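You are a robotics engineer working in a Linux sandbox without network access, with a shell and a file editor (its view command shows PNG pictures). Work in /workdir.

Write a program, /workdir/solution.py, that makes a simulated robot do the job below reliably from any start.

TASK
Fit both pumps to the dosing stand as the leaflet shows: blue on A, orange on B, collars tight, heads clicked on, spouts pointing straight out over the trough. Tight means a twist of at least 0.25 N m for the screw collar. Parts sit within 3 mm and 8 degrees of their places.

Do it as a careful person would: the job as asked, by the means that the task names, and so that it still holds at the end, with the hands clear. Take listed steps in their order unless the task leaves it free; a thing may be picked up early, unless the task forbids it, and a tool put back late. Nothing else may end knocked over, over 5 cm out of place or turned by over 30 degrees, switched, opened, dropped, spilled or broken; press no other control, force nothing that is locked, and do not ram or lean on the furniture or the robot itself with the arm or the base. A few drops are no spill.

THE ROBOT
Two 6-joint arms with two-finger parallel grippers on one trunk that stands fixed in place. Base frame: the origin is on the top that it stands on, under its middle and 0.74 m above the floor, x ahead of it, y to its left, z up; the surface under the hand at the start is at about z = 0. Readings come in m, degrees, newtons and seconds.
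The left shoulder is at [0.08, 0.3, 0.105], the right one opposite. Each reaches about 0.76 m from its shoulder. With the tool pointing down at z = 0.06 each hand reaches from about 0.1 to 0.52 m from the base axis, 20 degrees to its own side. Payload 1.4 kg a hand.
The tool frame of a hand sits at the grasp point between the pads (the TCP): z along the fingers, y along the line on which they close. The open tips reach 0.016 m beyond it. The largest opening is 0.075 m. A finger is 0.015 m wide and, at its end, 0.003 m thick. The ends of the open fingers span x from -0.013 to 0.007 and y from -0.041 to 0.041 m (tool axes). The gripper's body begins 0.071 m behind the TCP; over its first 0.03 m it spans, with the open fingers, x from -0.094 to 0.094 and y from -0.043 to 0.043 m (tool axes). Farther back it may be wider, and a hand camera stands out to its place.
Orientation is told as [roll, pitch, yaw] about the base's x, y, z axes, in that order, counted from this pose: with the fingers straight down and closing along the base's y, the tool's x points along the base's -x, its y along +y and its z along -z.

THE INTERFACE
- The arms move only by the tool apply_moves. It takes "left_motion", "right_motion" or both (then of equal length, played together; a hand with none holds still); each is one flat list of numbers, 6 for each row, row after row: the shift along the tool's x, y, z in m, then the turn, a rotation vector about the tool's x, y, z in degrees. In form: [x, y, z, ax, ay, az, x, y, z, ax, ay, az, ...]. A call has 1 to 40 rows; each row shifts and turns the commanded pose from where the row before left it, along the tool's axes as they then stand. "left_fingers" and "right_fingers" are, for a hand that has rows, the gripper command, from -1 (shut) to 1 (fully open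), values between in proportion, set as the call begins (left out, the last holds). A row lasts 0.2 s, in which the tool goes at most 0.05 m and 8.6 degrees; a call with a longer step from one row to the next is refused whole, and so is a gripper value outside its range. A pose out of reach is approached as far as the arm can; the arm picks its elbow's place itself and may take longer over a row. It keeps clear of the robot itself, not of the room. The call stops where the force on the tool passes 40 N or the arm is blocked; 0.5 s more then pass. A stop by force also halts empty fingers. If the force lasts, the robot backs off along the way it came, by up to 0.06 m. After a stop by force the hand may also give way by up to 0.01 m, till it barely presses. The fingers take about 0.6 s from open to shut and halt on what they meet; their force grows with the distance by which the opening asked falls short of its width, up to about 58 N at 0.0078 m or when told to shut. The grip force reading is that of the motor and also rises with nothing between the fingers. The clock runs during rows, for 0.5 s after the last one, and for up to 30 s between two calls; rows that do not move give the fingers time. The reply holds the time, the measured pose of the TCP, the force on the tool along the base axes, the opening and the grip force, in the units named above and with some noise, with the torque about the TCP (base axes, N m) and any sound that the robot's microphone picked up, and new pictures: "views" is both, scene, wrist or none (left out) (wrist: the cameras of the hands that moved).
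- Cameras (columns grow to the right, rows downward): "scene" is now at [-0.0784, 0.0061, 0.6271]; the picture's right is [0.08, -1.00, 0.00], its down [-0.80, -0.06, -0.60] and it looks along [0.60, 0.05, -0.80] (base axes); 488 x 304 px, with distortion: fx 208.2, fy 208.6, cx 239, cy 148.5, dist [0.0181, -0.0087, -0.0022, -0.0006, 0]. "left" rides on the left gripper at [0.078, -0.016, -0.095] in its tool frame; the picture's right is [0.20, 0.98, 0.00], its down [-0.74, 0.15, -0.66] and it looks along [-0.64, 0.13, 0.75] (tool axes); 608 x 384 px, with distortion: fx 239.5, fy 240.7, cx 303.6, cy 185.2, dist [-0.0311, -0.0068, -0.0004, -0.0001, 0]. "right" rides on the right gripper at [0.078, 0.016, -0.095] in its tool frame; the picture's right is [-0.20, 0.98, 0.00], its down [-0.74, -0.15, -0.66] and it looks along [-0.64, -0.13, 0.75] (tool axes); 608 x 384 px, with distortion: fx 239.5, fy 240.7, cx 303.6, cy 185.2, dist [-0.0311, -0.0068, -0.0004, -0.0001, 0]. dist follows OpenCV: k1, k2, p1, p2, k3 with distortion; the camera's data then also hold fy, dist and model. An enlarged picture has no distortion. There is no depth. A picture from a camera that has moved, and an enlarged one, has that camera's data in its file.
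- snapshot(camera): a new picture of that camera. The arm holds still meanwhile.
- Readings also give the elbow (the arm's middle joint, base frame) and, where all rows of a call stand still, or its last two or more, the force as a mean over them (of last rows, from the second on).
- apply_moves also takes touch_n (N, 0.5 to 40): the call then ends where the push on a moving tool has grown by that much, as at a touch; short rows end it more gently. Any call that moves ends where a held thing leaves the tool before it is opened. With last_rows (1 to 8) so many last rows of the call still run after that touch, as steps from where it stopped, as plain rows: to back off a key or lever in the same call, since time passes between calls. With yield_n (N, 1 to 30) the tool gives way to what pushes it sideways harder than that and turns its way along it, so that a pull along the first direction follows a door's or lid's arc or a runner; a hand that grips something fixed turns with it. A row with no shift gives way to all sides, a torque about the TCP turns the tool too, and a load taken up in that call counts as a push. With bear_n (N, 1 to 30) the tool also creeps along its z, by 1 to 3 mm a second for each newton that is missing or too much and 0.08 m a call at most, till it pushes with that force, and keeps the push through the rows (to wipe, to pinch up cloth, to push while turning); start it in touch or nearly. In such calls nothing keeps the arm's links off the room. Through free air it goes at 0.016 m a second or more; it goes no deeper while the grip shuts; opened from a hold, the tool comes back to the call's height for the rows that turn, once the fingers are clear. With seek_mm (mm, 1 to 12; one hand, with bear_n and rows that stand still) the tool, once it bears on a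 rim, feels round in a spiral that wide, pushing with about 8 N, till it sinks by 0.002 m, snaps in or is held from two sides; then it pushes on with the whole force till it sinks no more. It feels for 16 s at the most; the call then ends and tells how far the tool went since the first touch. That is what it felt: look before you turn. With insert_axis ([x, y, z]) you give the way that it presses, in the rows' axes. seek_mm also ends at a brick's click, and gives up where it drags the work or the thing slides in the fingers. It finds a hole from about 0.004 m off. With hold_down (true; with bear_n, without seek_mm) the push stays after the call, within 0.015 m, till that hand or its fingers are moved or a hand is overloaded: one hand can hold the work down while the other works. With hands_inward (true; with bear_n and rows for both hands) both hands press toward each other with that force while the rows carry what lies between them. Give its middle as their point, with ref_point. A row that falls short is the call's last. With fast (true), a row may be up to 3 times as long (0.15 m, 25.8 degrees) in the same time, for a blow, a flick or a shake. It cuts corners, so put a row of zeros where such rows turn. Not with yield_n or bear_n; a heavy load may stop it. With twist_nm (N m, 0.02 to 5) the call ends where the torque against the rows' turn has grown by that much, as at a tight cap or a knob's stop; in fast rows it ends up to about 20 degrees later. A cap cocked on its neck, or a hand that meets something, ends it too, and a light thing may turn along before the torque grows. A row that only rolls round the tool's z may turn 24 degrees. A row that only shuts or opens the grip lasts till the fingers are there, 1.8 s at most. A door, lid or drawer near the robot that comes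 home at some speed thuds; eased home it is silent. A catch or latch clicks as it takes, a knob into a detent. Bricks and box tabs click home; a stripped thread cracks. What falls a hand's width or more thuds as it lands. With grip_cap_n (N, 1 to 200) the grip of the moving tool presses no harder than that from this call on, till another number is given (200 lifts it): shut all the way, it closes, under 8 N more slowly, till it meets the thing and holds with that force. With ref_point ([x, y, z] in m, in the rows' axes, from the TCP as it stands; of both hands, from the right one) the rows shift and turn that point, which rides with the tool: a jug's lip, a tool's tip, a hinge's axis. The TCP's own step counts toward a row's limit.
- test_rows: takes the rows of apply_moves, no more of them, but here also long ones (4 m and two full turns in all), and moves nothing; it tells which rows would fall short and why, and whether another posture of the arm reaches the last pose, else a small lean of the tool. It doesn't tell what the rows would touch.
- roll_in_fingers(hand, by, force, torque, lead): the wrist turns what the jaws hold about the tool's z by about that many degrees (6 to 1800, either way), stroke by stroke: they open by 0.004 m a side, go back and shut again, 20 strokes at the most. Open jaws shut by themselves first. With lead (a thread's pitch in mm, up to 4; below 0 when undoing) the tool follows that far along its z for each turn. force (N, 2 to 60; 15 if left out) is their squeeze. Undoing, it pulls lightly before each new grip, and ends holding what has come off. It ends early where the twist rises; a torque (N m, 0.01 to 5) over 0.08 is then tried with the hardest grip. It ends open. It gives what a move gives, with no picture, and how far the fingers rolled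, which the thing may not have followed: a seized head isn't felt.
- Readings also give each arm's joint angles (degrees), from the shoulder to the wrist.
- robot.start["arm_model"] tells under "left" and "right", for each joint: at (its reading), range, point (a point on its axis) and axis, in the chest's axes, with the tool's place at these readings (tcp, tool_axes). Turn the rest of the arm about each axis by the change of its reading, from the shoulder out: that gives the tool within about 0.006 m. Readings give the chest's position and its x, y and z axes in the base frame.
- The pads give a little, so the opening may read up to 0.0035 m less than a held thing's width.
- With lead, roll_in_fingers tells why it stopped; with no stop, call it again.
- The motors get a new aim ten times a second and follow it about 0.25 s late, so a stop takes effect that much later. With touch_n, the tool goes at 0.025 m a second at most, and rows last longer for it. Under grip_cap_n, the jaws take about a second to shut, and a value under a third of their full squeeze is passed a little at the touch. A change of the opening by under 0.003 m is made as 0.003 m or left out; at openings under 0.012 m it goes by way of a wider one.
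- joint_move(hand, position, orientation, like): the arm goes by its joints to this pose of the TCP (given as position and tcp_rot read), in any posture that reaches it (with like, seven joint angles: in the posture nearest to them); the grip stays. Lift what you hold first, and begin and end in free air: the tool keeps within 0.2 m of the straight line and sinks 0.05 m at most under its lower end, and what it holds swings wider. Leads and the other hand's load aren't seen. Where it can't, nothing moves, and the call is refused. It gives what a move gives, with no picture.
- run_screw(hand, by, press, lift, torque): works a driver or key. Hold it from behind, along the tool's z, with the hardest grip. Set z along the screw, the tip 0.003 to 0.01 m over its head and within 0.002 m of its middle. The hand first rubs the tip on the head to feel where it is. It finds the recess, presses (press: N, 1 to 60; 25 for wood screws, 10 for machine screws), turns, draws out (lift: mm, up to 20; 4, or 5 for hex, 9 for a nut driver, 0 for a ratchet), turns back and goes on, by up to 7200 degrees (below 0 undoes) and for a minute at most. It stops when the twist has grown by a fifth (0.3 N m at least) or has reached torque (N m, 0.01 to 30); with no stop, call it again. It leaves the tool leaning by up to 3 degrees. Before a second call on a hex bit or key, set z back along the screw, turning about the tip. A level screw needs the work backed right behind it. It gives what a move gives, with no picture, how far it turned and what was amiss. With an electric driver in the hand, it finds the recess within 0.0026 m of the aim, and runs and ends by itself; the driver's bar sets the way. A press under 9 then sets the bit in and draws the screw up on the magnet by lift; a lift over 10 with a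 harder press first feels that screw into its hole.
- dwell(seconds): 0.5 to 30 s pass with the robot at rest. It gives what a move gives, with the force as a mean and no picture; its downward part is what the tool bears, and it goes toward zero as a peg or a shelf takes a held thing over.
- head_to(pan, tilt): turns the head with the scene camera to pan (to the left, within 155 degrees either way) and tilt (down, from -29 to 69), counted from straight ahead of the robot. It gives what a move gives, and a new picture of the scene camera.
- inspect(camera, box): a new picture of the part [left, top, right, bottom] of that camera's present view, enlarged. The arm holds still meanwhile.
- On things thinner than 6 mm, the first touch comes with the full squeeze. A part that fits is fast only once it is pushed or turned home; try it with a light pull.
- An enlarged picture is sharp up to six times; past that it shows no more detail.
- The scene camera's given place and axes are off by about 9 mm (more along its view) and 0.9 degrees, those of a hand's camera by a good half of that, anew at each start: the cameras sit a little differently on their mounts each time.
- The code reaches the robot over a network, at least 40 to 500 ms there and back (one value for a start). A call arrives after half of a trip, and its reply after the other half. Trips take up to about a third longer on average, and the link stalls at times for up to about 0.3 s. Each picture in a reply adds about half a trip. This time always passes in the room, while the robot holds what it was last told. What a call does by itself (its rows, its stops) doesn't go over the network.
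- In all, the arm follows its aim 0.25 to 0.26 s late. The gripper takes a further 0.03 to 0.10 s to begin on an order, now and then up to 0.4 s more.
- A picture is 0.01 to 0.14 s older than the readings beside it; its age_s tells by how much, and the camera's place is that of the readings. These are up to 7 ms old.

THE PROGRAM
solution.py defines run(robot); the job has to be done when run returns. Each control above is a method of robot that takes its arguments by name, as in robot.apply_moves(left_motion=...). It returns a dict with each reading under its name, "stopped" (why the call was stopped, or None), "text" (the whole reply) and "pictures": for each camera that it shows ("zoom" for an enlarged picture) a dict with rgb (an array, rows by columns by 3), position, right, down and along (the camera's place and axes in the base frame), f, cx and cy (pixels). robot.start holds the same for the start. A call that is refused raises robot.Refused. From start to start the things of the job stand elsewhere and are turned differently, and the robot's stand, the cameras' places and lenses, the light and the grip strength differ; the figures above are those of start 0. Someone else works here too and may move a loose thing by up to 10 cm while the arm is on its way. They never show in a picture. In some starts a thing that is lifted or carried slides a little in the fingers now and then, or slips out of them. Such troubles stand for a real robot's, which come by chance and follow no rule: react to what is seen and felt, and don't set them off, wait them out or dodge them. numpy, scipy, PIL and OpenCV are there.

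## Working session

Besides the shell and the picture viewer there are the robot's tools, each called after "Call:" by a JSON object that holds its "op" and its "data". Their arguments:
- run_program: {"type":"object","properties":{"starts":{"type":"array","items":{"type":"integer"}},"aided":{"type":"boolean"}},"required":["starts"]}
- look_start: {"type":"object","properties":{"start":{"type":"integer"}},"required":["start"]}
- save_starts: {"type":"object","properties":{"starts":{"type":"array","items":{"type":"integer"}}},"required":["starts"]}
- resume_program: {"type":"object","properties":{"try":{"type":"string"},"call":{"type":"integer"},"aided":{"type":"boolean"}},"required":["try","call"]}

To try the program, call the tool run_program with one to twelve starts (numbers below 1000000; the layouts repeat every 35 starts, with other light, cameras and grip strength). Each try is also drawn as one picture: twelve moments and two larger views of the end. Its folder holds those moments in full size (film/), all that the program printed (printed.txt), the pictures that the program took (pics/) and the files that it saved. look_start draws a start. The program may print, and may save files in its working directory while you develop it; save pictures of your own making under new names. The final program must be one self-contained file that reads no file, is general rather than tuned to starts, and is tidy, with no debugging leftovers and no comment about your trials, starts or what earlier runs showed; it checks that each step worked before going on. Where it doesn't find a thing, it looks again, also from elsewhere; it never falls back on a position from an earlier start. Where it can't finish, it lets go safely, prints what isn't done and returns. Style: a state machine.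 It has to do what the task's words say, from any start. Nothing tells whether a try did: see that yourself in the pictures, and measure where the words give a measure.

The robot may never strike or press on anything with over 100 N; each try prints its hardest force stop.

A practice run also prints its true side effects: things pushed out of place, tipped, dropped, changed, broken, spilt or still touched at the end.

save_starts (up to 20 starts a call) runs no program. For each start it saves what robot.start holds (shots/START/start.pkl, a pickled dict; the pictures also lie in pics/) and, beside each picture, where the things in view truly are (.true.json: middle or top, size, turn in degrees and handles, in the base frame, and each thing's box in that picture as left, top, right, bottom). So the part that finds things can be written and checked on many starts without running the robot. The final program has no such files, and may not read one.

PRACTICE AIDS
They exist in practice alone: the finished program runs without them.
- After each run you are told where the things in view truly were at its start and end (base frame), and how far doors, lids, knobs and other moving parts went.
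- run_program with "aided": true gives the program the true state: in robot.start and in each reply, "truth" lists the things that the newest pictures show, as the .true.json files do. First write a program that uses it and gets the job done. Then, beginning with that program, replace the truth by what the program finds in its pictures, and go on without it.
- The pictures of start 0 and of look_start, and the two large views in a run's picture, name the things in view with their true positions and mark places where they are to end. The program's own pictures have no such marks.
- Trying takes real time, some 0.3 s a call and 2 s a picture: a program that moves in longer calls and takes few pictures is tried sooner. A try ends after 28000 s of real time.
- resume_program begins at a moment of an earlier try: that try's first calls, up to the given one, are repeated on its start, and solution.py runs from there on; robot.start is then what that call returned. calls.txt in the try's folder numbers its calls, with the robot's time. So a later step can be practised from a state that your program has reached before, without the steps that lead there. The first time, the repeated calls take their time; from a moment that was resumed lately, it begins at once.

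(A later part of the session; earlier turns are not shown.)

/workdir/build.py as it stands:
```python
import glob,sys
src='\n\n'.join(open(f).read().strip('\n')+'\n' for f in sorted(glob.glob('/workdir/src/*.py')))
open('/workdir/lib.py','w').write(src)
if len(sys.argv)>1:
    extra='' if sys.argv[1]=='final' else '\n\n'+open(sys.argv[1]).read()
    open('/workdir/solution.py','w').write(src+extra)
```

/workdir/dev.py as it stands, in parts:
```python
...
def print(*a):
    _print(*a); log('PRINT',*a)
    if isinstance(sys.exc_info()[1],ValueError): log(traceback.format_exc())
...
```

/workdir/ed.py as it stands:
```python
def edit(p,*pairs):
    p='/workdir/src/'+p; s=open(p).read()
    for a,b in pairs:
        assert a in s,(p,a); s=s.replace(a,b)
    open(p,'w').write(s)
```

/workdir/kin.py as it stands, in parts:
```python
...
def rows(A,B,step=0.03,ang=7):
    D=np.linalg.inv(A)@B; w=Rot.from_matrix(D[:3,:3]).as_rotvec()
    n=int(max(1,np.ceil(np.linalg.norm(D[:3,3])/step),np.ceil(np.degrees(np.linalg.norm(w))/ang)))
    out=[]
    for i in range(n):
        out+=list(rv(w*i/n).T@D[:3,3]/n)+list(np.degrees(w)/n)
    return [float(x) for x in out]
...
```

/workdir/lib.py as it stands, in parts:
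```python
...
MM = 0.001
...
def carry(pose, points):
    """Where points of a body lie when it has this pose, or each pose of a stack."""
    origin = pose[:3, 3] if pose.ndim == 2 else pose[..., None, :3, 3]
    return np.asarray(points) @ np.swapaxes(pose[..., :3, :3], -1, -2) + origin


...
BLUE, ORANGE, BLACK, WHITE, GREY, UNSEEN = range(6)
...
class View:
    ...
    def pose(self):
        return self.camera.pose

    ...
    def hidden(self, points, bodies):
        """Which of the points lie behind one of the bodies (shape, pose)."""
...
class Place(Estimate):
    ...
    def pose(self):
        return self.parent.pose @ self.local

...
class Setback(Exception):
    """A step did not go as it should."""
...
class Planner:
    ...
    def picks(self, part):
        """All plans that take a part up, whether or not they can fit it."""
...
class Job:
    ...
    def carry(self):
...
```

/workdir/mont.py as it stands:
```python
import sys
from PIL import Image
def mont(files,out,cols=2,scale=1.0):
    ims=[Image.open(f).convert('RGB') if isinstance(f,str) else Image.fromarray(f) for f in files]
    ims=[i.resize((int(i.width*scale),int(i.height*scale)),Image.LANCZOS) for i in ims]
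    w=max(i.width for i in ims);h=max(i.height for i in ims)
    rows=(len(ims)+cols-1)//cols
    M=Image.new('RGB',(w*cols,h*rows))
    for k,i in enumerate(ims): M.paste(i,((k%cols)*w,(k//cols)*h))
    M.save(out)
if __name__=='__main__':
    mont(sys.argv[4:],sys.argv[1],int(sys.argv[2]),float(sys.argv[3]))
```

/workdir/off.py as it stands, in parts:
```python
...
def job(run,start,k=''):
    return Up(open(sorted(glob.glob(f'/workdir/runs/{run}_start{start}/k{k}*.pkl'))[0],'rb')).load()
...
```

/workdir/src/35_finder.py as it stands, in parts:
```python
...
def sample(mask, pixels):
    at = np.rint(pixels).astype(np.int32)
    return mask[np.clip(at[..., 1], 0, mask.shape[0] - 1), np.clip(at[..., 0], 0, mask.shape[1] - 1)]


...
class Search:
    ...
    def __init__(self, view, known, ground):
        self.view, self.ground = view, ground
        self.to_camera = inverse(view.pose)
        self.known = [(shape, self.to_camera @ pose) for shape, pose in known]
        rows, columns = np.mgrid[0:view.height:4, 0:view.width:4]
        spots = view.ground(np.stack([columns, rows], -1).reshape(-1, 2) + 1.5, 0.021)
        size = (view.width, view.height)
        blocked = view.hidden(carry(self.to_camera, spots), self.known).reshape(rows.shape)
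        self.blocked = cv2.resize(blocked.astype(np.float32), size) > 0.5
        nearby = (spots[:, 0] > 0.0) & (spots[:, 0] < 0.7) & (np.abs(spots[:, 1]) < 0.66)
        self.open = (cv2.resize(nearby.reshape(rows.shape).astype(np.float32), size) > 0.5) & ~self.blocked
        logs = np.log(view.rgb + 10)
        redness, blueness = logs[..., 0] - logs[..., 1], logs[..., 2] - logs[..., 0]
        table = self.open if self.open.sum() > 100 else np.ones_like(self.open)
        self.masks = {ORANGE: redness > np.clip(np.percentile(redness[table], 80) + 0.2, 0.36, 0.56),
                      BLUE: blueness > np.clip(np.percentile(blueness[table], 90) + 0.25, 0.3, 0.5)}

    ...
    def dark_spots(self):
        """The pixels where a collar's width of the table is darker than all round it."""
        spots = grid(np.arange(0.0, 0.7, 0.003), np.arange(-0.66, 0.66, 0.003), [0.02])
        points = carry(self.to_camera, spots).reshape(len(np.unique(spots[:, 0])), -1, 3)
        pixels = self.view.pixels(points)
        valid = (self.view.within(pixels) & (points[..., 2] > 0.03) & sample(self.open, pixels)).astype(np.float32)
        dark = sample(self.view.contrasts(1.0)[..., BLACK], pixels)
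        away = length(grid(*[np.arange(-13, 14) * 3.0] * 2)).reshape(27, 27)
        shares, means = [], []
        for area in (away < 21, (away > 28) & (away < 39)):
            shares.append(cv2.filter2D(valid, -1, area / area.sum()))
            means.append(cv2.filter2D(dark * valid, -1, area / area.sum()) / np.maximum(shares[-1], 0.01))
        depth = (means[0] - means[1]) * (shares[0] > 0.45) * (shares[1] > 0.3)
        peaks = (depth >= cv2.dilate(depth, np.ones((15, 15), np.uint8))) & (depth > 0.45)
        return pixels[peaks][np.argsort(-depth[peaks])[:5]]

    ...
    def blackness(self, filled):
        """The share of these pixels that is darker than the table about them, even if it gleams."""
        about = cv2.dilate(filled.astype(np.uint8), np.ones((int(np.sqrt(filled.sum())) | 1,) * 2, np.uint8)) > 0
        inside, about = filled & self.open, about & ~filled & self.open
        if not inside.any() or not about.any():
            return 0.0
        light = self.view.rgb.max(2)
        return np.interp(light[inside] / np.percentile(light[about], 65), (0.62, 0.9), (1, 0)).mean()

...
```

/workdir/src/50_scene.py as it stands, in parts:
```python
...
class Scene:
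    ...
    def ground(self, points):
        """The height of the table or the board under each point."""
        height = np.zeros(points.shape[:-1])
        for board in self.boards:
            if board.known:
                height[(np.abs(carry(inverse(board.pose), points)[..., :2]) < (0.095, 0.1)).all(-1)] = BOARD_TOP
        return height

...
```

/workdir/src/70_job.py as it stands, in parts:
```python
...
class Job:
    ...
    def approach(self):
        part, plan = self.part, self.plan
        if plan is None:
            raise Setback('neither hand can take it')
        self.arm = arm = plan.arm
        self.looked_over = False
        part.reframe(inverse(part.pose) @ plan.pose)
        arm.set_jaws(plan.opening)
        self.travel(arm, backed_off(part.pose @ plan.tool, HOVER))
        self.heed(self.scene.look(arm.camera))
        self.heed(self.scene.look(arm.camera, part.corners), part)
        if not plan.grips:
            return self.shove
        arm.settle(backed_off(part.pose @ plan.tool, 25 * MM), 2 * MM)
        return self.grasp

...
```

View /workdir/v/a.png

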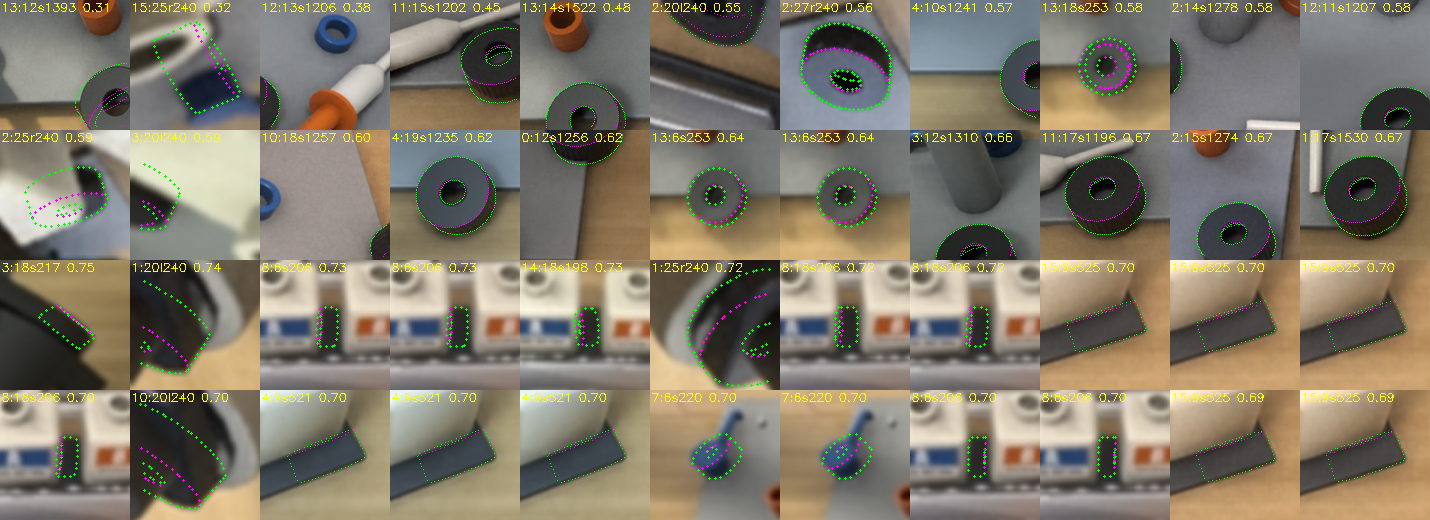

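```bash
cd /workdir && cp src_old4/50_scene.py src/ && python3 - <<'E'
from ed import edit
edit('35_finder.py',('''        spots = view.ground(np.stack([columns, rows], -1).reshape(-1, 2) + 1.5, 0.021)
        size = (view.width, view.height)
        blocked = view.hidden(carry(self.to_camera, spots), self.known).reshape(rows.shape)
        self.blocked = cv2.resize(blocked.astype(np.float32), size) > 0.5
        nearby = (spots[:, 0] > 0.0) & (spots[:, 0] < 0.7) & (np.abs(spots[:, 1]) < 0.66)
        self.open = (cv2.resize(nearby.reshape(rows.shape).astype(np.float32), size) > 0.5) & ~self.blocked
''','''        spots, floor = (view.ground(np.stack([columns, rows], -1).reshape(-1, 2) + 1.5, z) for z in (21 * MM, 2 * MM))
        floor[:, 2] += ground(floor)
        nearby = (spots[:, 0] > 0.0) & (spots[:, 0] < 0.7) & (np.abs(spots[:, 1]) < 0.66)
        nearby, self.blocked, covered = (
            cv2.resize(mask.reshape(rows.shape).astype(np.float32), (view.width, view.height)) > 0.5
            for mask in (nearby, *[view.hidden(carry(self.to_camera, p), self.known) for p in (spots, floor)]))
        self.open = nearby & ~self.blocked    # Where a loose part would show.
        self.bare = self.open & ~covered      # Where, without one, the table or a board would.
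'''),
('''sample(self.open, pixels)).astype(np.float32)''','''sample(self.bare, pixels)).astype(np.float32)'''),
('''inside, about = filled & self.open, about & ~filled & self.open
        if not inside.any() or not about.any():''','''inside, about = filled & self.bare, about & ~filled & self.bare
        if inside.sum() <= 0.3 * filled.sum() or not about.any():'''))
E
python3 build.py dev.py && rm -f v/a.png && time python3 x18.py
```

```text
close 1 [ 0  0  1  1  0  4  4 11 31 83]
close 0 [166  23   0   0   0   0   0   0   0   0]
wide 1 [  1   0   0   0   1   7   4   6  80 126]
wide 0 [243  50  47  27   3   9   5   8   2   0]
real	2m20.338s
user	4m16.645s
sys	0m3.207s
```

View /workdir/v/a.png

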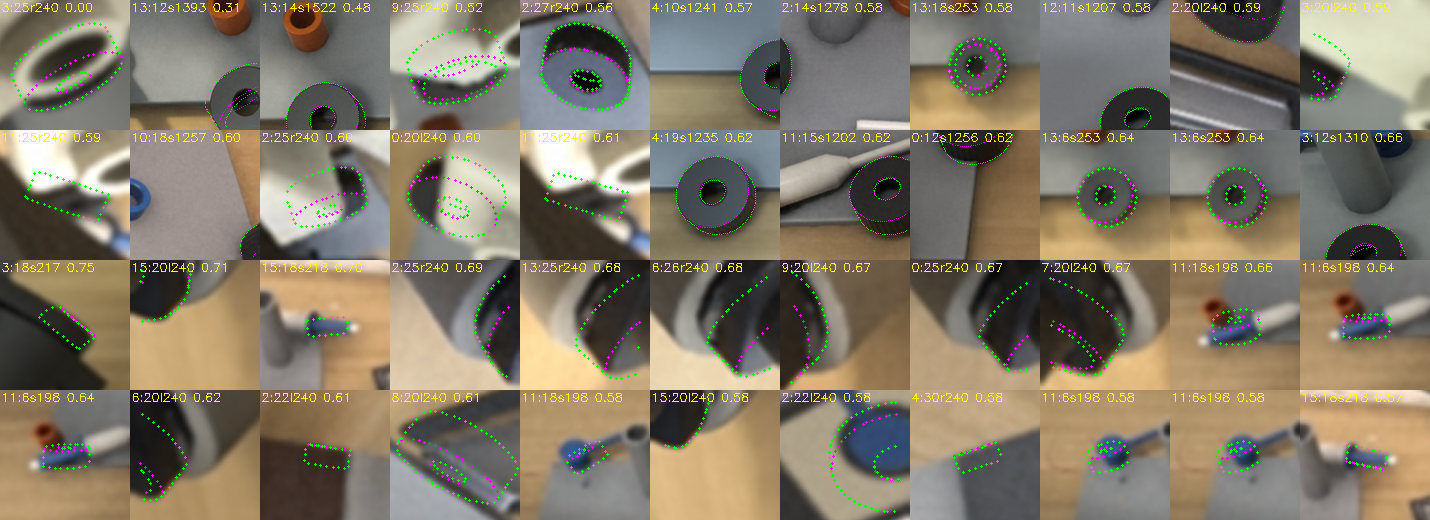

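```bash
cd /workdir && python3 - <<'E'
from ed import edit
edit('35_finder.py',('(0.62, 0.9)','(0.72, 0.95)'))
edit('70_job.py',('''        if plan is None:
            raise Setback('neither hand can take it')''','''        if plan is None:
            part.known = part is self.step.part
            raise Setback('neither hand can take it')'''))
E
python3 build.py dev.py && rm -f v/a.png && python3 x18.py; cat dev.py
```

```text
close 1 [ 0  0  1  0  0  4  4 10 32 84]
close 0 [155  23  12   0   0   0   0   0   0   0]
wide 1 [  1   0   0   0   0   2   8   2  67 145]
wide 0 [214  46  55  34  13  11   4  13   4   0]
# ---- development harness
import sys,os,time,pickle,io,json,glob,traceback
sys.path.insert(0,'/workdir')
np.set_printoptions(precision=1,suppress=True,linewidth=200)
CFG=json.load(open('/workdir/cfg.json'))
LOG=open('log.txt','w')
def log(*a): LOG.write(' '.join(map(str,a))+'\n'); LOG.flush()
T0=time.time()
U=np.array([MM]*3+[DEG]*3)
class Tap:
    def __init__(s,robot): s._r=robot; s.start=robot.start; s.Refused=robot.Refused; s.n=0; s.t=0; s.truth={}; s.last=robot.start
    def __getattr__(s,n):
        fn=getattr(s._r,n)
        def g(**k):
            if time.time()-T0>CFG.get('wall',2400): raise TimeoutError('wall cap')
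            r=fn(**k); s.n+=1; s.t=r.get('time_s',s.t); s.last=r
            if r.get('truth'): s.truth=r['truth']
            extra=[l for l in r['text'].split('\n') if not l.startswith(('left_','right_','time_s','chest','head pan','left joints','right joints','stops so far'))] if n not in('inspect','snapshot') else []
            if extra or r['stopped']: log(f'   [{s.n}] {n}',{a:b for a,b in k.items() if 'motion' not in a},' | '.join(extra).replace('; the commanded pose is now the measured one',''))
            return r
        return g
def overlay(view,bodies,others=()):
    im=cv2.resize(np.clip(view.rgb,0,255).astype(np.uint8),None,fx=1.5,fy=1.5,interpolation=cv2.INTER_CUBIC)
    for k,(sh,P) in enumerate(bodies):
        e=Edges(view,sh,P,[b for j,b in enumerate(bodies) if j!=k]+list(others))
        for u,o in zip(e.pixels,e.outline):
            x,y=np.rint((u+0.5)*1.5-0.5).astype(int); cv2.circle(im,(int(x),int(y)),1,(0,255,0) if o else (255,0,255),-1)
    return im
_refine=Scene.refine
def refine(self,view,things):
    rel=lambda:{t:inverse(view.pose)@t.pose for t in things}
    a=rel(); v=_refine(self,view,things); b=rel(); n=self.camera.robot.n
    bad=[t.name for t in v if not v[t]]
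    big=[f'{t.name}{twist_of(inverse(a[t])@b[t])[:5]/U[:5]}' for t in v if v[t] and (length(twist_of(inverse(a[t])@b[t])[:5]/U[:5])>2.5 and t is getattr(JOB,'part',None) or t.parent is not self.room and t.name!='finger' and length(twist_of(inverse(a[t])@b[t])[:5]/U[:5])>1)]
    log(f'   [{n}] see {view.camera.name} f{view.focal[0]:.0f} ok {len(v)-len(bad)}',*(['MISS',bad] if bad else []),*big)
    C=inverse(view.pose)
    cv2.imwrite(f'o{n:03d}.jpg',overlay(view,[(t.kind.shape,C@t.pose) for t in things],[(s,C@p) for s,p in self.bodies(view.camera,things)])[...,::-1])
    return v
Scene.refine=refine
JOB=None
_print=print
def print(*a):
    _print(*a); log('PRINT',*a)
    if isinstance(sys.exc_info()[1],ValueError): log(traceback.format_exc())
_settle=Arm.settle
def settle(self,pose,tolerance=0.8*MM,point=np.zeros(3)):
    n=self.robot.n
    try: _settle(self,pose,tolerance,point)
    finally:
        if self.robot.n-n>3: log(f'   [{self.robot.n}] settle x{self.robot.n-n} tol {tolerance*1000:.1f}',(carry(self.tool.pose,point)-carry(pose,point))*1000,'F',self.force)
Arm.settle=settle
_retrace=Scene.retrace
def retrace(self,view,thing):
    a=thing.pose; r=_retrace(self,view,thing)
    if r: log('      retraced',thing.name,twist_of(inverse(a)@thing.pose)/U)
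    return r
Scene.retrace=retrace
_drive=Arm.drive; _command=Arm.command; MOVES=open('moves.pkl','wb')
def command(self,postures,**k): self._cmd=np.array(postures); return _command(self,postures,**k)
def drive(self,postures,free=True,**k):
    q=self.joints; r=_drive(self,postures,free,**k)
    if free: pickle.dump((self.name,self.robot.n,q,np.array(postures),self._cmd,self.joints),MOVES); MOVES.flush()
    return r
Arm.drive=drive; Arm.command=command
_glide=Arm.glide
def glide(self,pose,stride=12*MM,free=True):
    _glide(self,pose,stride,free)
    if not free: log(f'   [{self.robot.n}] felt miss',(self.tool.pose[:3,3]-pose[:3,3])*1000,where(JOB))
Arm.glide=glide
_send=Arm.send
def send(self,aims,opening=None,**k):
    r=_send(self,aims,opening,**k)
    if JOB and JOB.state.__name__=='tighten': log(f'   [{self.robot.n}] Mz {self.moment[2]:.2f}')
    if JOB and JOB.state.__name__=='press': log(f'   [{self.robot.n}] push',where(JOB))
    return r
Arm.send=send
class Pk(pickle.Pickler):
    def persistent_id(s,o):
        if isinstance(o,Tap): return 'robot'
        if isinstance(o,type) and globals().get(o.__name__) is o and o.__module__==Job.__module__: return o.__name__
class Up(pickle.Unpickler):
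    def persistent_load(s,i): return s.robot if i=='robot' else globals()[i]
def where(job):
    o=''
    if job.step and job.part and job.part.parent is not job.scene.room: o+=f' part-seat {job.misfit()/U}'
    if job.arm: o+=f' w {job.arm.opening*1000:.1f} F {job.arm.force}'
    return o
def run(robot):
    global JOB
    robot=Tap(robot); t0=time.time()
    if robot.start['time_s']>0:
        start=os.getcwd().split('start')[-1].split('_')[0]
        f=glob.glob(f"/workdir/runs/{CFG['from']}_start{start}/k{CFG['call']:03d}_*.pkl")
        f=max(f,key=os.path.getmtime) if 'state' not in CFG else [x for x in f if CFG['state'] in x][0]
        u=Up(open(f,'rb')); u.robot=robot; job=u.load(); robot.n=CFG['call']
        for a in job.scene.arms: a.take_in(robot.start)
    else: job=Job(robot)
    JOB=job
    if CFG.get('patch'): exec(open('/workdir/'+CFG['patch']).read(),globals())
    try:
      while job.state:
        name=job.state.__name__
        log(f'[{robot.n}] t={robot.t:.0f} cpu={time.process_time():.0f} {name.upper()} {job.step}'+where(job))
        if name=='approach' and job.plan: p=job.plan; log('   plan',p.arm.name,'cost %.1f'%p.cost,'at',(p.grips.middle if p.grips else p.shove)[:3,3]*1000,'lean %.0f'%(np.arctan2(-p.tool[2,0],-p.tool[2,2])/DEG))
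        if name in CFG.get('keep',[]) or name.startswith('fit'):
            with open(f'k{robot.n:03d}_{name}.pkl','wb') as f: Pk(f).dump(job)
        if f'{name} {job.step}'.startswith(CFG.get('stop','#')): break
        job.advance()
    except Exception as e:
        log(traceback.format_exc()); print('CRASH',repr(e))
    log('end',robot.n,robot.t,'wall %.0f'%(time.time()-t0))
```

Call:
{"op": "run_program", "data": {"starts": [8,13,16,17,19,43,48], "aided": true}}

```text
start 8: the program ran to its end; ended at 990 s after 568 calls; force stops 0; side effects: none; picture: runs/024_start8/film.png
truly, at the start (base frame, m): dosing stand middle [0.355, -0.027, 0.057], turned -88.0 degrees; blue pump barrel middle [0.278, 0.247, 0.022], turned 142.0 degrees; blue stroke ring middle [0.395, -0.191, 0.014], turned 102.0 degrees; orange pump barrel middle [0.346, -0.282, 0.022], turned -71.0 degrees; orange stroke ring middle [0.276, 0.318, 0.022], turned -21.0 degrees; screw collar middle [0.254, 0.155, 0.018], turned -64.0 degrees; blue pump head middle [0.392, 0.267, 0.022], turned 47.0 degrees; screw collar middle [0.258, -0.239, 0.018], turned -121.0 degrees; orange pump head middle [0.44, -0.342, 0.022], turned 141.0 degrees; second pump parts board middle [0.34, -0.265, 0.055], turned -90.0 degrees; first pump parts board middle [0.34, 0.225, 0.055], turned -90.0 degrees; pump leaflet middle [0.56, 0.054, 0.133], turned -91.0 degrees
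truly, at the end (base frame, m): dosing stand middle [0.355, -0.027, 0.057], turned -88.0 degrees; blue pump barrel middle [0.384, 0.029, 0.094], turned 39.0 degrees; blue stroke ring middle [0.383, 0.029, 0.127], turned 65.0 degrees; orange pump barrel middle [0.388, -0.09, 0.094], turned 58.0 degrees; orange stroke ring middle [0.388, -0.089, 0.134], turned -98.0 degrees; screw collar middle [0.384, 0.03, 0.111], turned -81.0 degrees; blue pump head middle [0.356, 0.028, 0.177], turned -88.0 degrees; screw collar middle [0.387, -0.09, 0.111], turned -86.0 degrees; orange pump head middle [0.361, -0.09, 0.177], turned -89.0 degrees; second pump parts board middle [0.34, -0.265, 0.055], turned -90.0 degrees; first pump parts board middle [0.34, 0.225, 0.055], turned -90.0 degrees
Both pumps are fitted.

start 13: the program ran to its end; ended at 1101 s after 573 calls; force stops 0; side effects: none; picture: runs/024_start13/film.png
truly, at the start (base frame, m): dosing stand middle [0.237, -0.076, 0.057], turned 16.0 degrees; blue pump barrel middle [0.252, 0.278, 0.02], turned -55.0 degrees; blue stroke ring middle [0.336, -0.406, 0.011], turned 70.0 degrees; orange pump barrel middle [0.244, -0.371, 0.022], turned 14.0 degrees; orange stroke ring middle [0.248, 0.163, 0.022], turned 36.0 degrees; screw collar middle [0.18, 0.143, 0.017], turned -101.0 degrees; blue pump head middle [0.413, 0.195, 0.016], turned 87.0 degrees; screw collar middle [0.2, -0.31, 0.018], turned 27.0 degrees; orange pump head middle [0.34, -0.319, 0.022], turned 102.0 degrees; second pump parts board middle [0.293, -0.304, 0.055], turned -90.0 degrees; first pump parts board middle [0.286, 0.182, 0.055], turned -89.0 degrees; pump leaflet middle [0.567, -0.115, 0.133], turned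 -74.0 degrees
truly, at the end (base frame, m): dosing stand middle [0.237, -0.076, 0.057], turned 15.0 degrees; blue pump barrel middle [0.176, -0.061, 0.094], turned -8.0 degrees; blue stroke ring middle [0.176, -0.062, 0.127], turned -153.0 degrees; orange pump barrel middle [0.291, -0.029, 0.094], turned 140.0 degrees; orange stroke ring middle [0.29, -0.029, 0.134], turned 12.0 degrees; screw collar middle [0.291, -0.03, 0.111], turned -158.0 degrees; blue pump head middle [0.183, -0.088, 0.178], turned 15.0 degrees; screw collar middle [0.175, -0.062, 0.111], turned -2.0 degrees; orange pump head middle [0.298, -0.056, 0.177], turned 16.0 degrees; second pump parts board middle [0.293, -0.304, 0.055], turned -90.0 degrees; first pump parts board middle [0.286, 0.182, 0.055], turned -89.0 degrees
Setback with the barrel of the blue pump: stopped in row 10 (left hand): the held thing left the tool; the commanded pose is now the measured one
Setback with the ring of the blue pump: not found where expected: blue ring
Both pumps are fitted.

start 16: the program ran to its end; ended at 908 s after 547 calls; force stops 0; side effects: none; picture: runs/024_start16/film.png
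truly, at the start (base frame, m): dosing stand middle [0.334, 0.0, 0.057], turned -175.0 degrees; blue pump barrel middle [0.445, 0.133, 0.02], turned -150.0 degrees; blue stroke ring middle [0.312, -0.18, 0.014], turned 115.0 degrees; orange pump barrel middle [0.355, -0.197, 0.022], turned 136.0 degrees; orange stroke ring middle [0.291, 0.315, 0.022], turned -107.0 degrees; screw collar middle [0.272, 0.254, 0.018], turned 94.0 degrees; blue pump head middle [0.38, 0.266, 0.022], turned -134.0 degrees; screw collar middle [0.281, -0.242, 0.018], turned 75.0 degrees; orange pump head middle [0.268, -0.379, 0.015], turned 61.0 degrees; second pump parts board middle [0.341, -0.265, 0.055], turned -93.0 degrees; first pump parts board middle [0.34, 0.225, 0.055], turned -90.0 degrees; pump leaflet middle [0.617, 0.026, 0.133], turned -97.0 degrees
truly, at the end (base frame, m): dosing stand middle [0.334, 0.0, 0.057], turned -175.0 degrees; blue pump barrel middle [0.391, -0.026, 0.094], turned 16.0 degrees; blue stroke ring middle [0.39, -0.026, 0.127], turned 129.0 degrees; orange pump barrel middle [0.272, -0.035, 0.094], turned 42.0 degrees; orange stroke ring middle [0.272, -0.035, 0.134], turned -168.0 degrees; screw collar middle [0.272, -0.035, 0.111], turned 19.0 degrees; blue pump head middle [0.389, 0.002, 0.177], turned -175.0 degrees; screw collar middle [0.392, -0.026, 0.111], turned 96.0 degrees; orange pump head middle [0.27, -0.008, 0.177], turned -176.0 degrees; second pump parts board middle [0.341, -0.265, 0.055], turned -93.0 degrees; first pump parts board middle [0.34, 0.225, 0.055], turned -90.0 degrees
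Both pumps are fitted.

start 17: the program ran to its end; ended at 976 s after 597 calls; force stops 0; side effects: none; picture: runs/024_start17/film.png
truly, at the start (base frame, m): dosing stand middle [0.347, 0.023, 0.057], turned -95.0 degrees; blue pump barrel middle [0.299, 0.214, 0.022], turned 44.0 degrees; blue stroke ring middle [0.235, -0.283, 0.012], turned -166.0 degrees; orange pump barrel middle [0.285, -0.21, 0.022], turned 49.0 degrees; orange stroke ring middle [0.26, 0.383, 0.017], turned 65.0 degrees; screw collar middle [0.304, 0.312, 0.018], turned -153.0 degrees; blue pump head middle [0.434, 0.31, 0.022], turned -179.0 degrees; screw collar middle [0.313, -0.32, 0.016], turned -106.0 degrees; orange pump head middle [0.405, -0.3, 0.022], turned 98.0 degrees; first pump parts board middle [0.34, 0.275, 0.055], turned -90.0 degrees; second pump parts board middle [0.34, -0.215, 0.055], turned -90.0 degrees; pump leaflet middle [0.602, 0.026, 0.133], turned -86.0 degrees
truly, at the end (base frame, m): dosing stand middle [0.347, 0.023, 0.057], turned -95.0 degrees; blue pump barrel middle [0.383, 0.076, 0.094], turned 27.0 degrees; blue stroke ring middle [0.383, 0.076, 0.127], turned -125.0 degrees; orange pump barrel middle [0.372, -0.043, 0.094], turned 122.0 degrees; orange stroke ring middle [0.372, -0.043, 0.134], turned -60.0 degrees; screw collar middle [0.382, 0.076, 0.111], turned 139.0 degrees; blue pump head middle [0.355, 0.078, 0.178], turned -95.0 degrees; screw collar middle [0.371, -0.044, 0.111], turned -20.0 degrees; orange pump head middle [0.345, -0.041, 0.177], turned -95.0 degrees; first pump parts board middle [0.34, 0.275, 0.055], turned -90.0 degrees
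Setback with the ring of the blue pump: not found where expected: blue ring
Both pumps are fitted.

start 19: the program ran to its end; ended at 1073 s after 698 calls; force stops 0; side effects: none; picture: runs/024_start19/film.png
truly, at the start (base frame, m): dosing stand middle [0.275, 0.023, 0.057], turned 150.0 degrees; blue pump barrel middle [0.375, 0.255, 0.022], turned 128.0 degrees; blue stroke ring middle [0.257, -0.139, 0.014], turned 131.0 degrees; orange pump barrel middle [0.451, -0.153, 0.019], turned 49.0 degrees; orange stroke ring middle [0.322, 0.392, 0.013], turned -171.0 degrees; screw collar middle [0.292, 0.224, 0.018], turned -87.0 degrees; blue pump head middle [0.274, 0.286, 0.022], turned -98.0 degrees; screw collar middle [0.25, -0.313, 0.015], turned -99.0 degrees; orange pump head middle [0.423, -0.307, 0.022], turned -76.0 degrees; first pump parts board middle [0.34, 0.272, 0.055], turned -87.0 degrees; second pump parts board middle [0.345, -0.211, 0.055], turned -89.0 degrees; pump leaflet middle [0.574, 0.039, 0.133], turned -89.0 degrees
truly, at the end (base frame, m): dosing stand middle [0.275, 0.023, 0.057], turned 150.0 degrees; blue pump barrel middle [0.308, -0.031, 0.094], turned 21.0 degrees; blue stroke ring middle [0.309, -0.032, 0.127], turned 108.0 degrees; orange pump barrel middle [0.205, 0.029, 0.094], turned -180.0 degrees; orange stroke ring middle [0.204, 0.028, 0.134], turned -37.0 degrees; screw collar middle [0.309, -0.031, 0.111], turned -155.0 degrees; blue pump head middle [0.322, -0.008, 0.178], turned 150.0 degrees; screw collar middle [0.204, 0.029, 0.111], turned -2.0 degrees; orange pump head middle [0.218, 0.053, 0.177], turned 151.0 degrees; first pump parts board middle [0.34, 0.272,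 0.055], turned -87.0 degrees
Setback with the barrel of the orange pump: neither hand can take it
Setback with the barrel of the orange pump: neither hand can take it
Setback with the barrel of the orange pump: neither hand can take it
Setback with the barrel of the orange pump: neither hand can take it
Setback with the barrel of the orange pump: neither hand can take it
Setback with the barrel of the orange pump: neither hand can take it
Setback with the barrel of the orange pump: neither hand can take it
Setback with the barrel of the orange pump: neither hand can take it
Setback with the barrel of the orange pump: neither hand can take it
Both pumps are fitted.

start 43: the program ran to its end; ended at 1056 s after 615 calls; force stops 0; side effects: none; picture: runs/024_start43/film.png
truly, at the start (base frame, m): dosing stand middle [0.355, -0.027, 0.057], turned -88.0 degrees; blue pump barrel middle [0.278, 0.247, 0.022], turned 142.0 degrees; blue stroke ring middle [0.395, -0.191, 0.014], turned 102.0 degrees; orange pump barrel middle [0.346, -0.282, 0.022], turned -71.0 degrees; orange stroke ring middle [0.276, 0.318, 0.022], turned -21.0 degrees; screw collar middle [0.254, 0.155, 0.018], turned -64.0 degrees; blue pump head middle [0.392, 0.267, 0.022], turned 47.0 degrees; screw collar middle [0.258, -0.239, 0.018], turned -121.0 degrees; orange pump head middle [0.44, -0.342, 0.022], turned 141.0 degrees; second pump parts board middle [0.34, -0.265, 0.055], turned -90.0 degrees; first pump parts board middle [0.34, 0.225, 0.055], turned -90.0 degrees; pump leaflet middle [0.56, 0.054, 0.133], turned -91.0 degrees
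truly, at the end (base frame, m): dosing stand middle [0.355, -0.027, 0.057], turned -88.0 degrees; blue pump barrel middle [0.384, 0.029, 0.094], turned 43.0 degrees; blue stroke ring middle [0.383, 0.029, 0.127], turned -116.0 degrees; orange pump barrel middle [0.387, -0.091, 0.094], turned 58.0 degrees; orange stroke ring middle [0.387, -0.091, 0.134], turned -99.0 degrees; screw collar middle [0.384, 0.03, 0.111], turned -87.0 degrees; blue pump head middle [0.356, 0.028, 0.177], turned -88.0 degrees; screw collar middle [0.387, -0.09, 0.111], turned -87.0 degrees; orange pump head middle [0.36, -0.091, 0.177], turned -89.0 degrees; second pump parts board middle [0.34, -0.265, 0.055], turned -90.0 degrees; first pump parts board middle [0.34, 0.225, 0.055], turned -90.0 degrees
Both pumps are fitted.

start 48: the program ran to its end; ended at 977 s after 523 calls; force stops 0; side effects: none; picture: runs/024_start48/film.png
truly, at the start (base frame, m): dosing stand middle [0.237, -0.076, 0.057], turned 16.0 degrees; blue pump barrel middle [0.252, 0.278, 0.02], turned -55.0 degrees; blue stroke ring middle [0.336, -0.406, 0.011], turned 70.0 degrees; orange pump barrel middle [0.244, -0.371, 0.022], turned 14.0 degrees; orange stroke ring middle [0.248, 0.163, 0.022], turned 36.0 degrees; screw collar middle [0.18, 0.143, 0.017], turned -101.0 degrees; blue pump head middle [0.413, 0.195, 0.016], turned 87.0 degrees; screw collar middle [0.2, -0.31, 0.018], turned 27.0 degrees; orange pump head middle [0.34, -0.319, 0.022], turned 102.0 degrees; second pump parts board middle [0.293, -0.304, 0.055], turned -90.0 degrees; first pump parts board middle [0.286, 0.182, 0.055], turned -89.0 degrees; pump leaflet middle [0.567, -0.115, 0.133], turned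 -74.0 degrees
truly, at the end (base frame, m): dosing stand middle [0.237, -0.076, 0.057], turned 16.0 degrees; blue pump barrel middle [0.175, -0.062, 0.094], turned 9.0 degrees; blue stroke ring middle [0.174, -0.063, 0.127], turned -173.0 degrees; orange pump barrel middle [0.291, -0.03, 0.094], turned 152.0 degrees; orange stroke ring middle [0.29, -0.029, 0.134], turned 21.0 degrees; screw collar middle [0.29, -0.03, 0.111], turned -158.0 degrees; blue pump head middle [0.182, -0.088, 0.177], turned 16.0 degrees; screw collar middle [0.175, -0.062, 0.111], turned -4.0 degrees; orange pump head middle [0.298, -0.056, 0.178], turned 15.0 degrees; second pump parts board middle [0.293, -0.304, 0.055], turned -90.0 degrees
Both pumps are fitted.
```

```bash
cd /workdir; cat sm.sh lg.sh; ./sm.sh 024 170 12
```

```text
#!/bin/bash
# sm.sh run : setbacks and ends
for d in /workdir/runs/$1_start*; do echo "== ${d##*start} $(tail -1 $d/log.txt) settles $(grep -c 'settle x' $d/log.txt) asides $(grep -c SET_ASIDE $d/log.txt)"; awk '{ if (match($0,/\[[0-9]+\]/)) n=substr($0,RSTART+1,RLENGTH-2)+0; if(/PRINT/&&!/Both pumps/||/heard/&&!/snap/||/out of reach/&&!/PRINT/) print "  " n, $0 }' $d/log.txt | sed 's/PRINT Setback with the \([a-z]*\) of the \([a-z]*\) pump/\2 \1/; s/not found where expected/miss/' | cut -c1-${2:-130} | head -${3:-14}; done
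#!/bin/bash
# lg.sh run start from to : log lines between calls, without plain looks
awk -v a=$3 -v b=$4 '{ if (match($0,/\[[0-9]+\]/)) n=substr($0,RSTART+1,RLENGTH-2)+0; if(n>=a&&n<=b) print }' /workdir/runs/$1_start$2/log.txt | grep -v "see .* ok [0-9]*$" | sed 's/ cpu=[0-9]*//; s/ the \([a-z]*\) of the \([a-z]*\) pump/ \2 \1/; s/  */ /g; s/\[ /[/g; s/part-seat/ps/' | cut -c1-${5:-150}
== 13 end 573 1099.3 wall 1646 settles 7 asides 1
  43 blue barrel: stopped in row 10 (left hand): the held thing left the tool; the commanded pose is now the measured one
  406 blue ring: miss: blue ring
== 16 end 547 906.8 wall 1466 settles 7 asides 1
== 17 end 597 975.4 wall 1575 settles 13 asides 2
  402 blue ring: miss: blue ring
== 19 end 698 1072.4 wall 1685 settles 15 asides 2
  76 orange barrel: neither hand can take it
  87 orange barrel: neither hand can take it
  96 orange barrel: neither hand can take it
  105 orange barrel: neither hand can take it
  114 orange barrel: neither hand can take it
  123 orange barrel: neither hand can take it
  132 orange barrel: neither hand can take it
  141 orange barrel: neither hand can take it
  150 orange barrel: neither hand can take it
== 43 end 615 1055.1 wall 1641 settles 16 asides 2
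== 48 end 523 975.1 wall 1545 settles 5 asides 1
== 8 end 568 989.0 wall 1540 settles 9 asides 2
```

```bash
cd /workdir && ./lg.sh 024 19 148 200 | head -40; echo; ./lg.sh 024 13 385 425 | head -30; echo; ./lg.sh 024 17 385 420 | head -30; ls runs/024_start19/k*
```

```text
[150] t=215 CHOOSE orange barrel w 74.9 F [0.1 -1.2 -1.8]
[150] t=215 APPROACH orange barrel w 74.9 F [0.1 -1.2 -1.8]
PRINT Setback with orange barrel: neither hand can take it
[150] t=215 RECOVER orange barrel w 74.9 F [0.1 -1.2 -1.8]
[152] t=225 REVIEW orange barrel w 74.9 F [-0.2 -1.5 -0.7]
[159] t=225 CHOOSE orange barrel w 74.9 F [-0.2 -1.5 -0.7]
[159] t=225 APPROACH orange barrel w 74.9 F [-0.2 -1.5 -0.7]
 plan right cost 5.2 at [0. 0. -24.] lean 88
 [162] see right f240 ok 4 orange barrel[14.1 -1.7 1.4 0.7 -0.4]
[165] t=240 GRASP orange barrel w 32.6 F [-3.8 -1.4 0.1]
 [174] settle x5 tol 1.0 [0.3 -1.2 -0. ] F [-3. -1.6 -2.6]
[175] t=248 LIFT orange barrel ps [-39.3 -323.5 -96.4 23.3 -115. 34.3] w 21.8 F [4.3 1.2 -0.8]
 [176] felt miss [0.5 1.4 -2.2] ps [-50.8 -319.9 -55.7 23.7 -114.7 34.9] w 21.8 F [-0.2 1. -3.5]
 [177] see right f242 ok 1 orange barrel[1.3 -0.2 0.8 -0.1 -0. ]
[177] t=250 CARRY orange barrel ps [-47. -320.9 -54.3 19.8 -116.9 33.8] w 21.8 F [-0.2 1. -3.5]
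[177] t=250 SET_ASIDE orange barrel ps [-47. -320.9 -54.3 19.8 -116.9 33.8] w 21.8 F [-0.2 1. -3.5]
 [182] felt miss [0.5 -1. 1.4] ps [-233.9 -395.3 -96.6 83.1 22. 109.8] w 21.8 F [0.7 0.6 1.3]
 [184] felt miss [-0.2 -0.9 1.9] w 32.8 F [0. 0.5 -3. ]
 [185] see right f312 ok 3 orange barrel[-1.2 8.7 -1. -3.5 -1.3]
[185] t=262 CHOOSE orange barrel w 32.8 F [0. 0.5 -3. ]
[185] t=262 APPROACH orange barrel w 32.8 F [0. 0.5 -3. ]
 plan right cost 0.8 at [0. 0. 28.] lean 88
[190] t=268 GRASP orange barrel w 24.8 F [-6.1 0.6 1. ]
[196] t=274 LIFT orange barrel ps [-241.3 -399.9 -98.8 68.8 48.8 125.2] w 13.9 F [3.4 -0.6 0.4]
 [197] felt miss [0.4 -0.6 -2.9] ps [-241.8 -400.5 -56.6 68.8 49.3 125.4] w 13.9 F [-2.8 -0.3 -3.5]
[198] t=275 CARRY orange barrel ps [-241.2 -401.1 -55.5 68.6 49.6 125.6] w 13.9 F [-2.8 -0.3 -3.5]

[386] t=806 SCREW orange collar ps [0.1 -0.1 1.3 -0. -0.3 0. ] w 57.4 F [-4.3 2.3 -1.7]
 [387] see left f643 ok 5 collar[-0.1 0.2 -1. -0.1 -0. ]
 [392] apply_moves {'twist_nm': 0.25} stopped in row 4 (left hand): the torque grew by the amount asked
[392] t=817 TIGHTEN orange collar ps [0.1 -0.2 0.5 -0. -0.3 0. ] w 46.8 F [-0.5 -1. -0.3]
 [393] Mz 0.15
 [394] Mz 0.35
 [395] Mz 0.30
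 [396] Mz 0.53
 [397] Mz 0.78
 [398] Mz 0.05
 [399] Mz 0.01
 [400] Mz -0.07
 [400] felt miss [0.3 0.8 -2. ] ps [0.1 -0.2 0.5 -0. -0.3 0. ] w 57.7 F [3. -1.8 -0.2]
 [401] see left f735 ok 4 orange barrel[-0.7 -0.8 0.5 -0. -0.1] collar[-0.8 -0.7 0.4 -0.1 0.1]
[402] t=826 CHOOSE orange collar ps [0. -0.2 0.6 -0.2 -0.1 -0. ] w 57.7 F [3. -1.8 -0.2]
[402] t=826 APPROACH blue ring w 57.7 F [3. -1.8 -0.2]
 plan right cost 0.1 at [0. 0. 13.8] lean 24
 [406] see right f240 ok 2 MISS ['blue ring']
PRINT Setback with blue ring: not found where expected: blue ring
[406] t=842 RECOVER blue ring w 36.1 F [-1.3 -1.1 1.2]
[408] t=846 REVIEW blue ring w 46.2 F [-3.3 0.5 -0.6]
 [414] see scene f531 ok 8 MISS ['blue ring']
[416] t=851 CHOOSE blue ring w 46.2 F [1.2 -1.1 -0.9]
[416] t=851 APPROACH blue ring w 46.2 F [1.2 -1.1 -0.9]
 plan right cost 0.0 at [0. 0. 13.8] lean 24
 [419] see right f240 ok 4 blue ring[2.2 -0.1 -1.2 0.3 0.1]
[421] t=864 GRASP blue ring w 36.1 F [0.7 0.6 1.4]

[385] t=689 SCREW orange collar ps [0.7 -0. 1.7 -0.3 -0.1 0. ] w 57.0 F [-2.3 -4.5 -2.1]
 [386] see right f677 ok 5 collar[0.4 -0.6 -1. 0.2 0.1]
 [390] apply_moves {'twist_nm': 0.25} stopped in row 32 (right hand): the torque grew by the amount asked
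[390] t=708 TIGHTEN orange collar ps [0.7 0. 0.7 -0.3 -0. 0. ] w 46.6 F [2. 2.9 1.4]
 [391] Mz 0.22
 [392] Mz 0.41
 [393] Mz 0.49
 [394] Mz 0.68
 [395] Mz 0.14
 [396] Mz -0.02
 [397] Mz -0.02
 [397] felt miss [-0.5 -1.2 -1.7] ps [0.7 0. 0.7 -0.3 -0. 0. ] w 57.6 F [-2.8 -4.9 -2.7]
[399] t=716 CHOOSE orange collar ps [0.8 -0. -0.2 -0.3 -0.1 0. ] w 57.6 F [-2.8 -4.9 -2.7]
[399] t=716 APPROACH blue ring w 57.6 F [-2.8 -4.9 -2.7]
 plan right cost 2.9 at [0. 0. 13.8] lean -48
 [402] see right f240 ok 2 MISS ['blue ring']
PRINT Setback with blue ring: not found where expected: blue ring
[402] t=725 RECOVER blue ring w 35.5 F [-0.3 0.6 1.5]
[404] t=728 REVIEW blue ring w 45.6 F [0.1 -0.9 0.1]
 [410] see scene f520 ok 10 MISS ['blue ring']
 [410] see scene f519 ok 6 MISS ['blue ring']
[412] t=733 CHOOSE blue ring w 45.6 F [1. -0.1 -1.9]
[412] t=733 APPROACH blue ring w 45.6 F [1. -0.1 -1.9]
 plan left cost 0.6 at [0. 0. 13.8] lean 24
[419] t=751 GRASP blue ring w 35.7 F [-0.2 -2.1 1.1]
runs/024_start19/k032_choose.pkl
runs/024_start19/k047_fit_barrel.pkl
runs/024_start19/k076_choose.pkl
runs/024_start19/k076_recover.pkl
runs/024_start19/k087_choose.pkl
runs/024_start19/k087_recover.pkl
runs/024_start19/k096_choose.pkl
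runs/024_start19/k096_recover.pkl
runs/024_start19/k105_choose.pkl
runs/024_start19/k105_recover.pkl
runs/024_start19/k114_choose.pkl
runs/024_start19/k114_recover.pkl
runs/024_start19/k123_choose.pkl
runs/024_start19/k123_recover.pkl
runs/024_start19/k132_choose.pkl
runs/024_start19/k132_recover.pkl
runs/024_start19/k141_choose.pkl
runs/024_start19/k141_recover.pkl
runs/024_start19/k150_choose.pkl
runs/024_start19/k150_recover.pkl
runs/024_start19/k159_choose.pkl
runs/024_start19/k185_choose.pkl
runs/024_start19/k201_fit_barrel.pkl
runs/024_start19/k218_choose.pkl
runs/024_start19/k235_fit_collar.pkl
runs/024_start19/k352_choose.pkl
runs/024_start19/k366_fit_collar.pkl
runs/024_start19/k486_choose.pkl
runs/024_start19/k502_fit_ring.pkl
runs/024_start19/k521_choose.pkl
runs/024_start19/k538_fit_ring.pkl
runs/024_start19/k579_choose.pkl
runs/024_start19/k594_fit_head.pkl
runs/024_start19/k610_press.pkl
runs/024_start19/k621_choose.pkl
runs/024_start19/k640_choose.pkl
runs/024_start19/k655_fit_head.pkl
runs/024_start19/k683_press.pkl
runs/024_start19/k694_choose.pkl
runs/024_start19/k696_choose.pkl
runs/024_start19/k697_choose.pkl
runs/024_start19/k698_choose.pkl
```

```bash
cd /workdir && cat > x19.py <<'E'
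from off import *
for s,ks in ((13,('402','416')),(17,('399','412'))):
    print(s,[(job('024',s,k).scene.rings[BLUE].pose[:3,3]*1000).round() for k in ks])
for k in ('076','087','096','150','159'):
    j=job('024',19,k); b=j.scene.barrels[ORANGE]; print(k,(b.pose[:3,3]*1000).round(1),b.pose[:3,2].round(2),len(j.planner.picks(b)))
E
python3 x19.py; rm -f v/a.png; ls runs/024_start19/o15* runs/024_start19/o16*; python3 mont.py v/a.png 2 0.8 runs/024_start19/o156.jpg runs/024_start19/o158.jpg runs/024_start19/o162.jpg runs/024_start19/o159.jpg
```

```text
13 [array([ 334., -407.,    5.]), array([ 301., -450.,    1.])]
17 [array([ 240., -280.,    6.]), array([ 183., -195.,    3.])]
076 [ 466.6 -162.6   15.9] [ 0.77 -0.63 -0.11] 0
087 [ 466.6 -162.5   16.4] [ 0.77 -0.63 -0.11] 0
096 [ 467.  -162.7   16.2] [ 0.76 -0.64 -0.11] 0
150 [ 467.2 -162.9   16.4] [ 0.76 -0.64 -0.11] 0
159 [ 466.6 -162.5   16.9] [ 0.76 -0.64 -0.11] 1
runs/024_start19/o150.jpg
runs/024_start19/o153.jpg
runs/024_start19/o154.jpg
runs/024_start19/o157.jpg
runs/024_start19/o158.jpg
runs/024_start19/o159.jpg
runs/024_start19/o162.jpg
runs/024_start19/o163.jpg
runs/024_start19/o169.jpgTraceback (most recent call last):
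  File "/workdir/mont.py", line 12, in <module>
    mont(sys.argv[4:],sys.argv[1],int(sys.argv[2]),float(sys.argv[3]))
    ~~~~^^^^^^^^^^^^^^^^^^^^^^^^^^^^^^^^^^^^^^^^^^^^^^^^^^^^^^^^^^^^^^
  File "/workdir/mont.py", line 4, in mont
    ims=[Image.open(f).convert('RGB') if isinstance(f,str) else Image.fromarray(f) for f in files]
         ~~~~~~~~~~^^^
    fp = builtins.open(filename, "rb")
FileNotFoundError: [Errno 2] No such file or directory: 'runs/024_start19/o156.jpg'
```

View /workdir/v/a.png

```text
The path /workdir/v/a.png does not exist. Please provide a valid path.
```

```bash
cd /workdir && python3 mont.py v/a.png 2 0.7 runs/024_start19/o157.jpg runs/024_start19/o158.jpg runs/024_start19/o162.jpg runs/024_start19/o159.jpg
```

```text
(no output)
```

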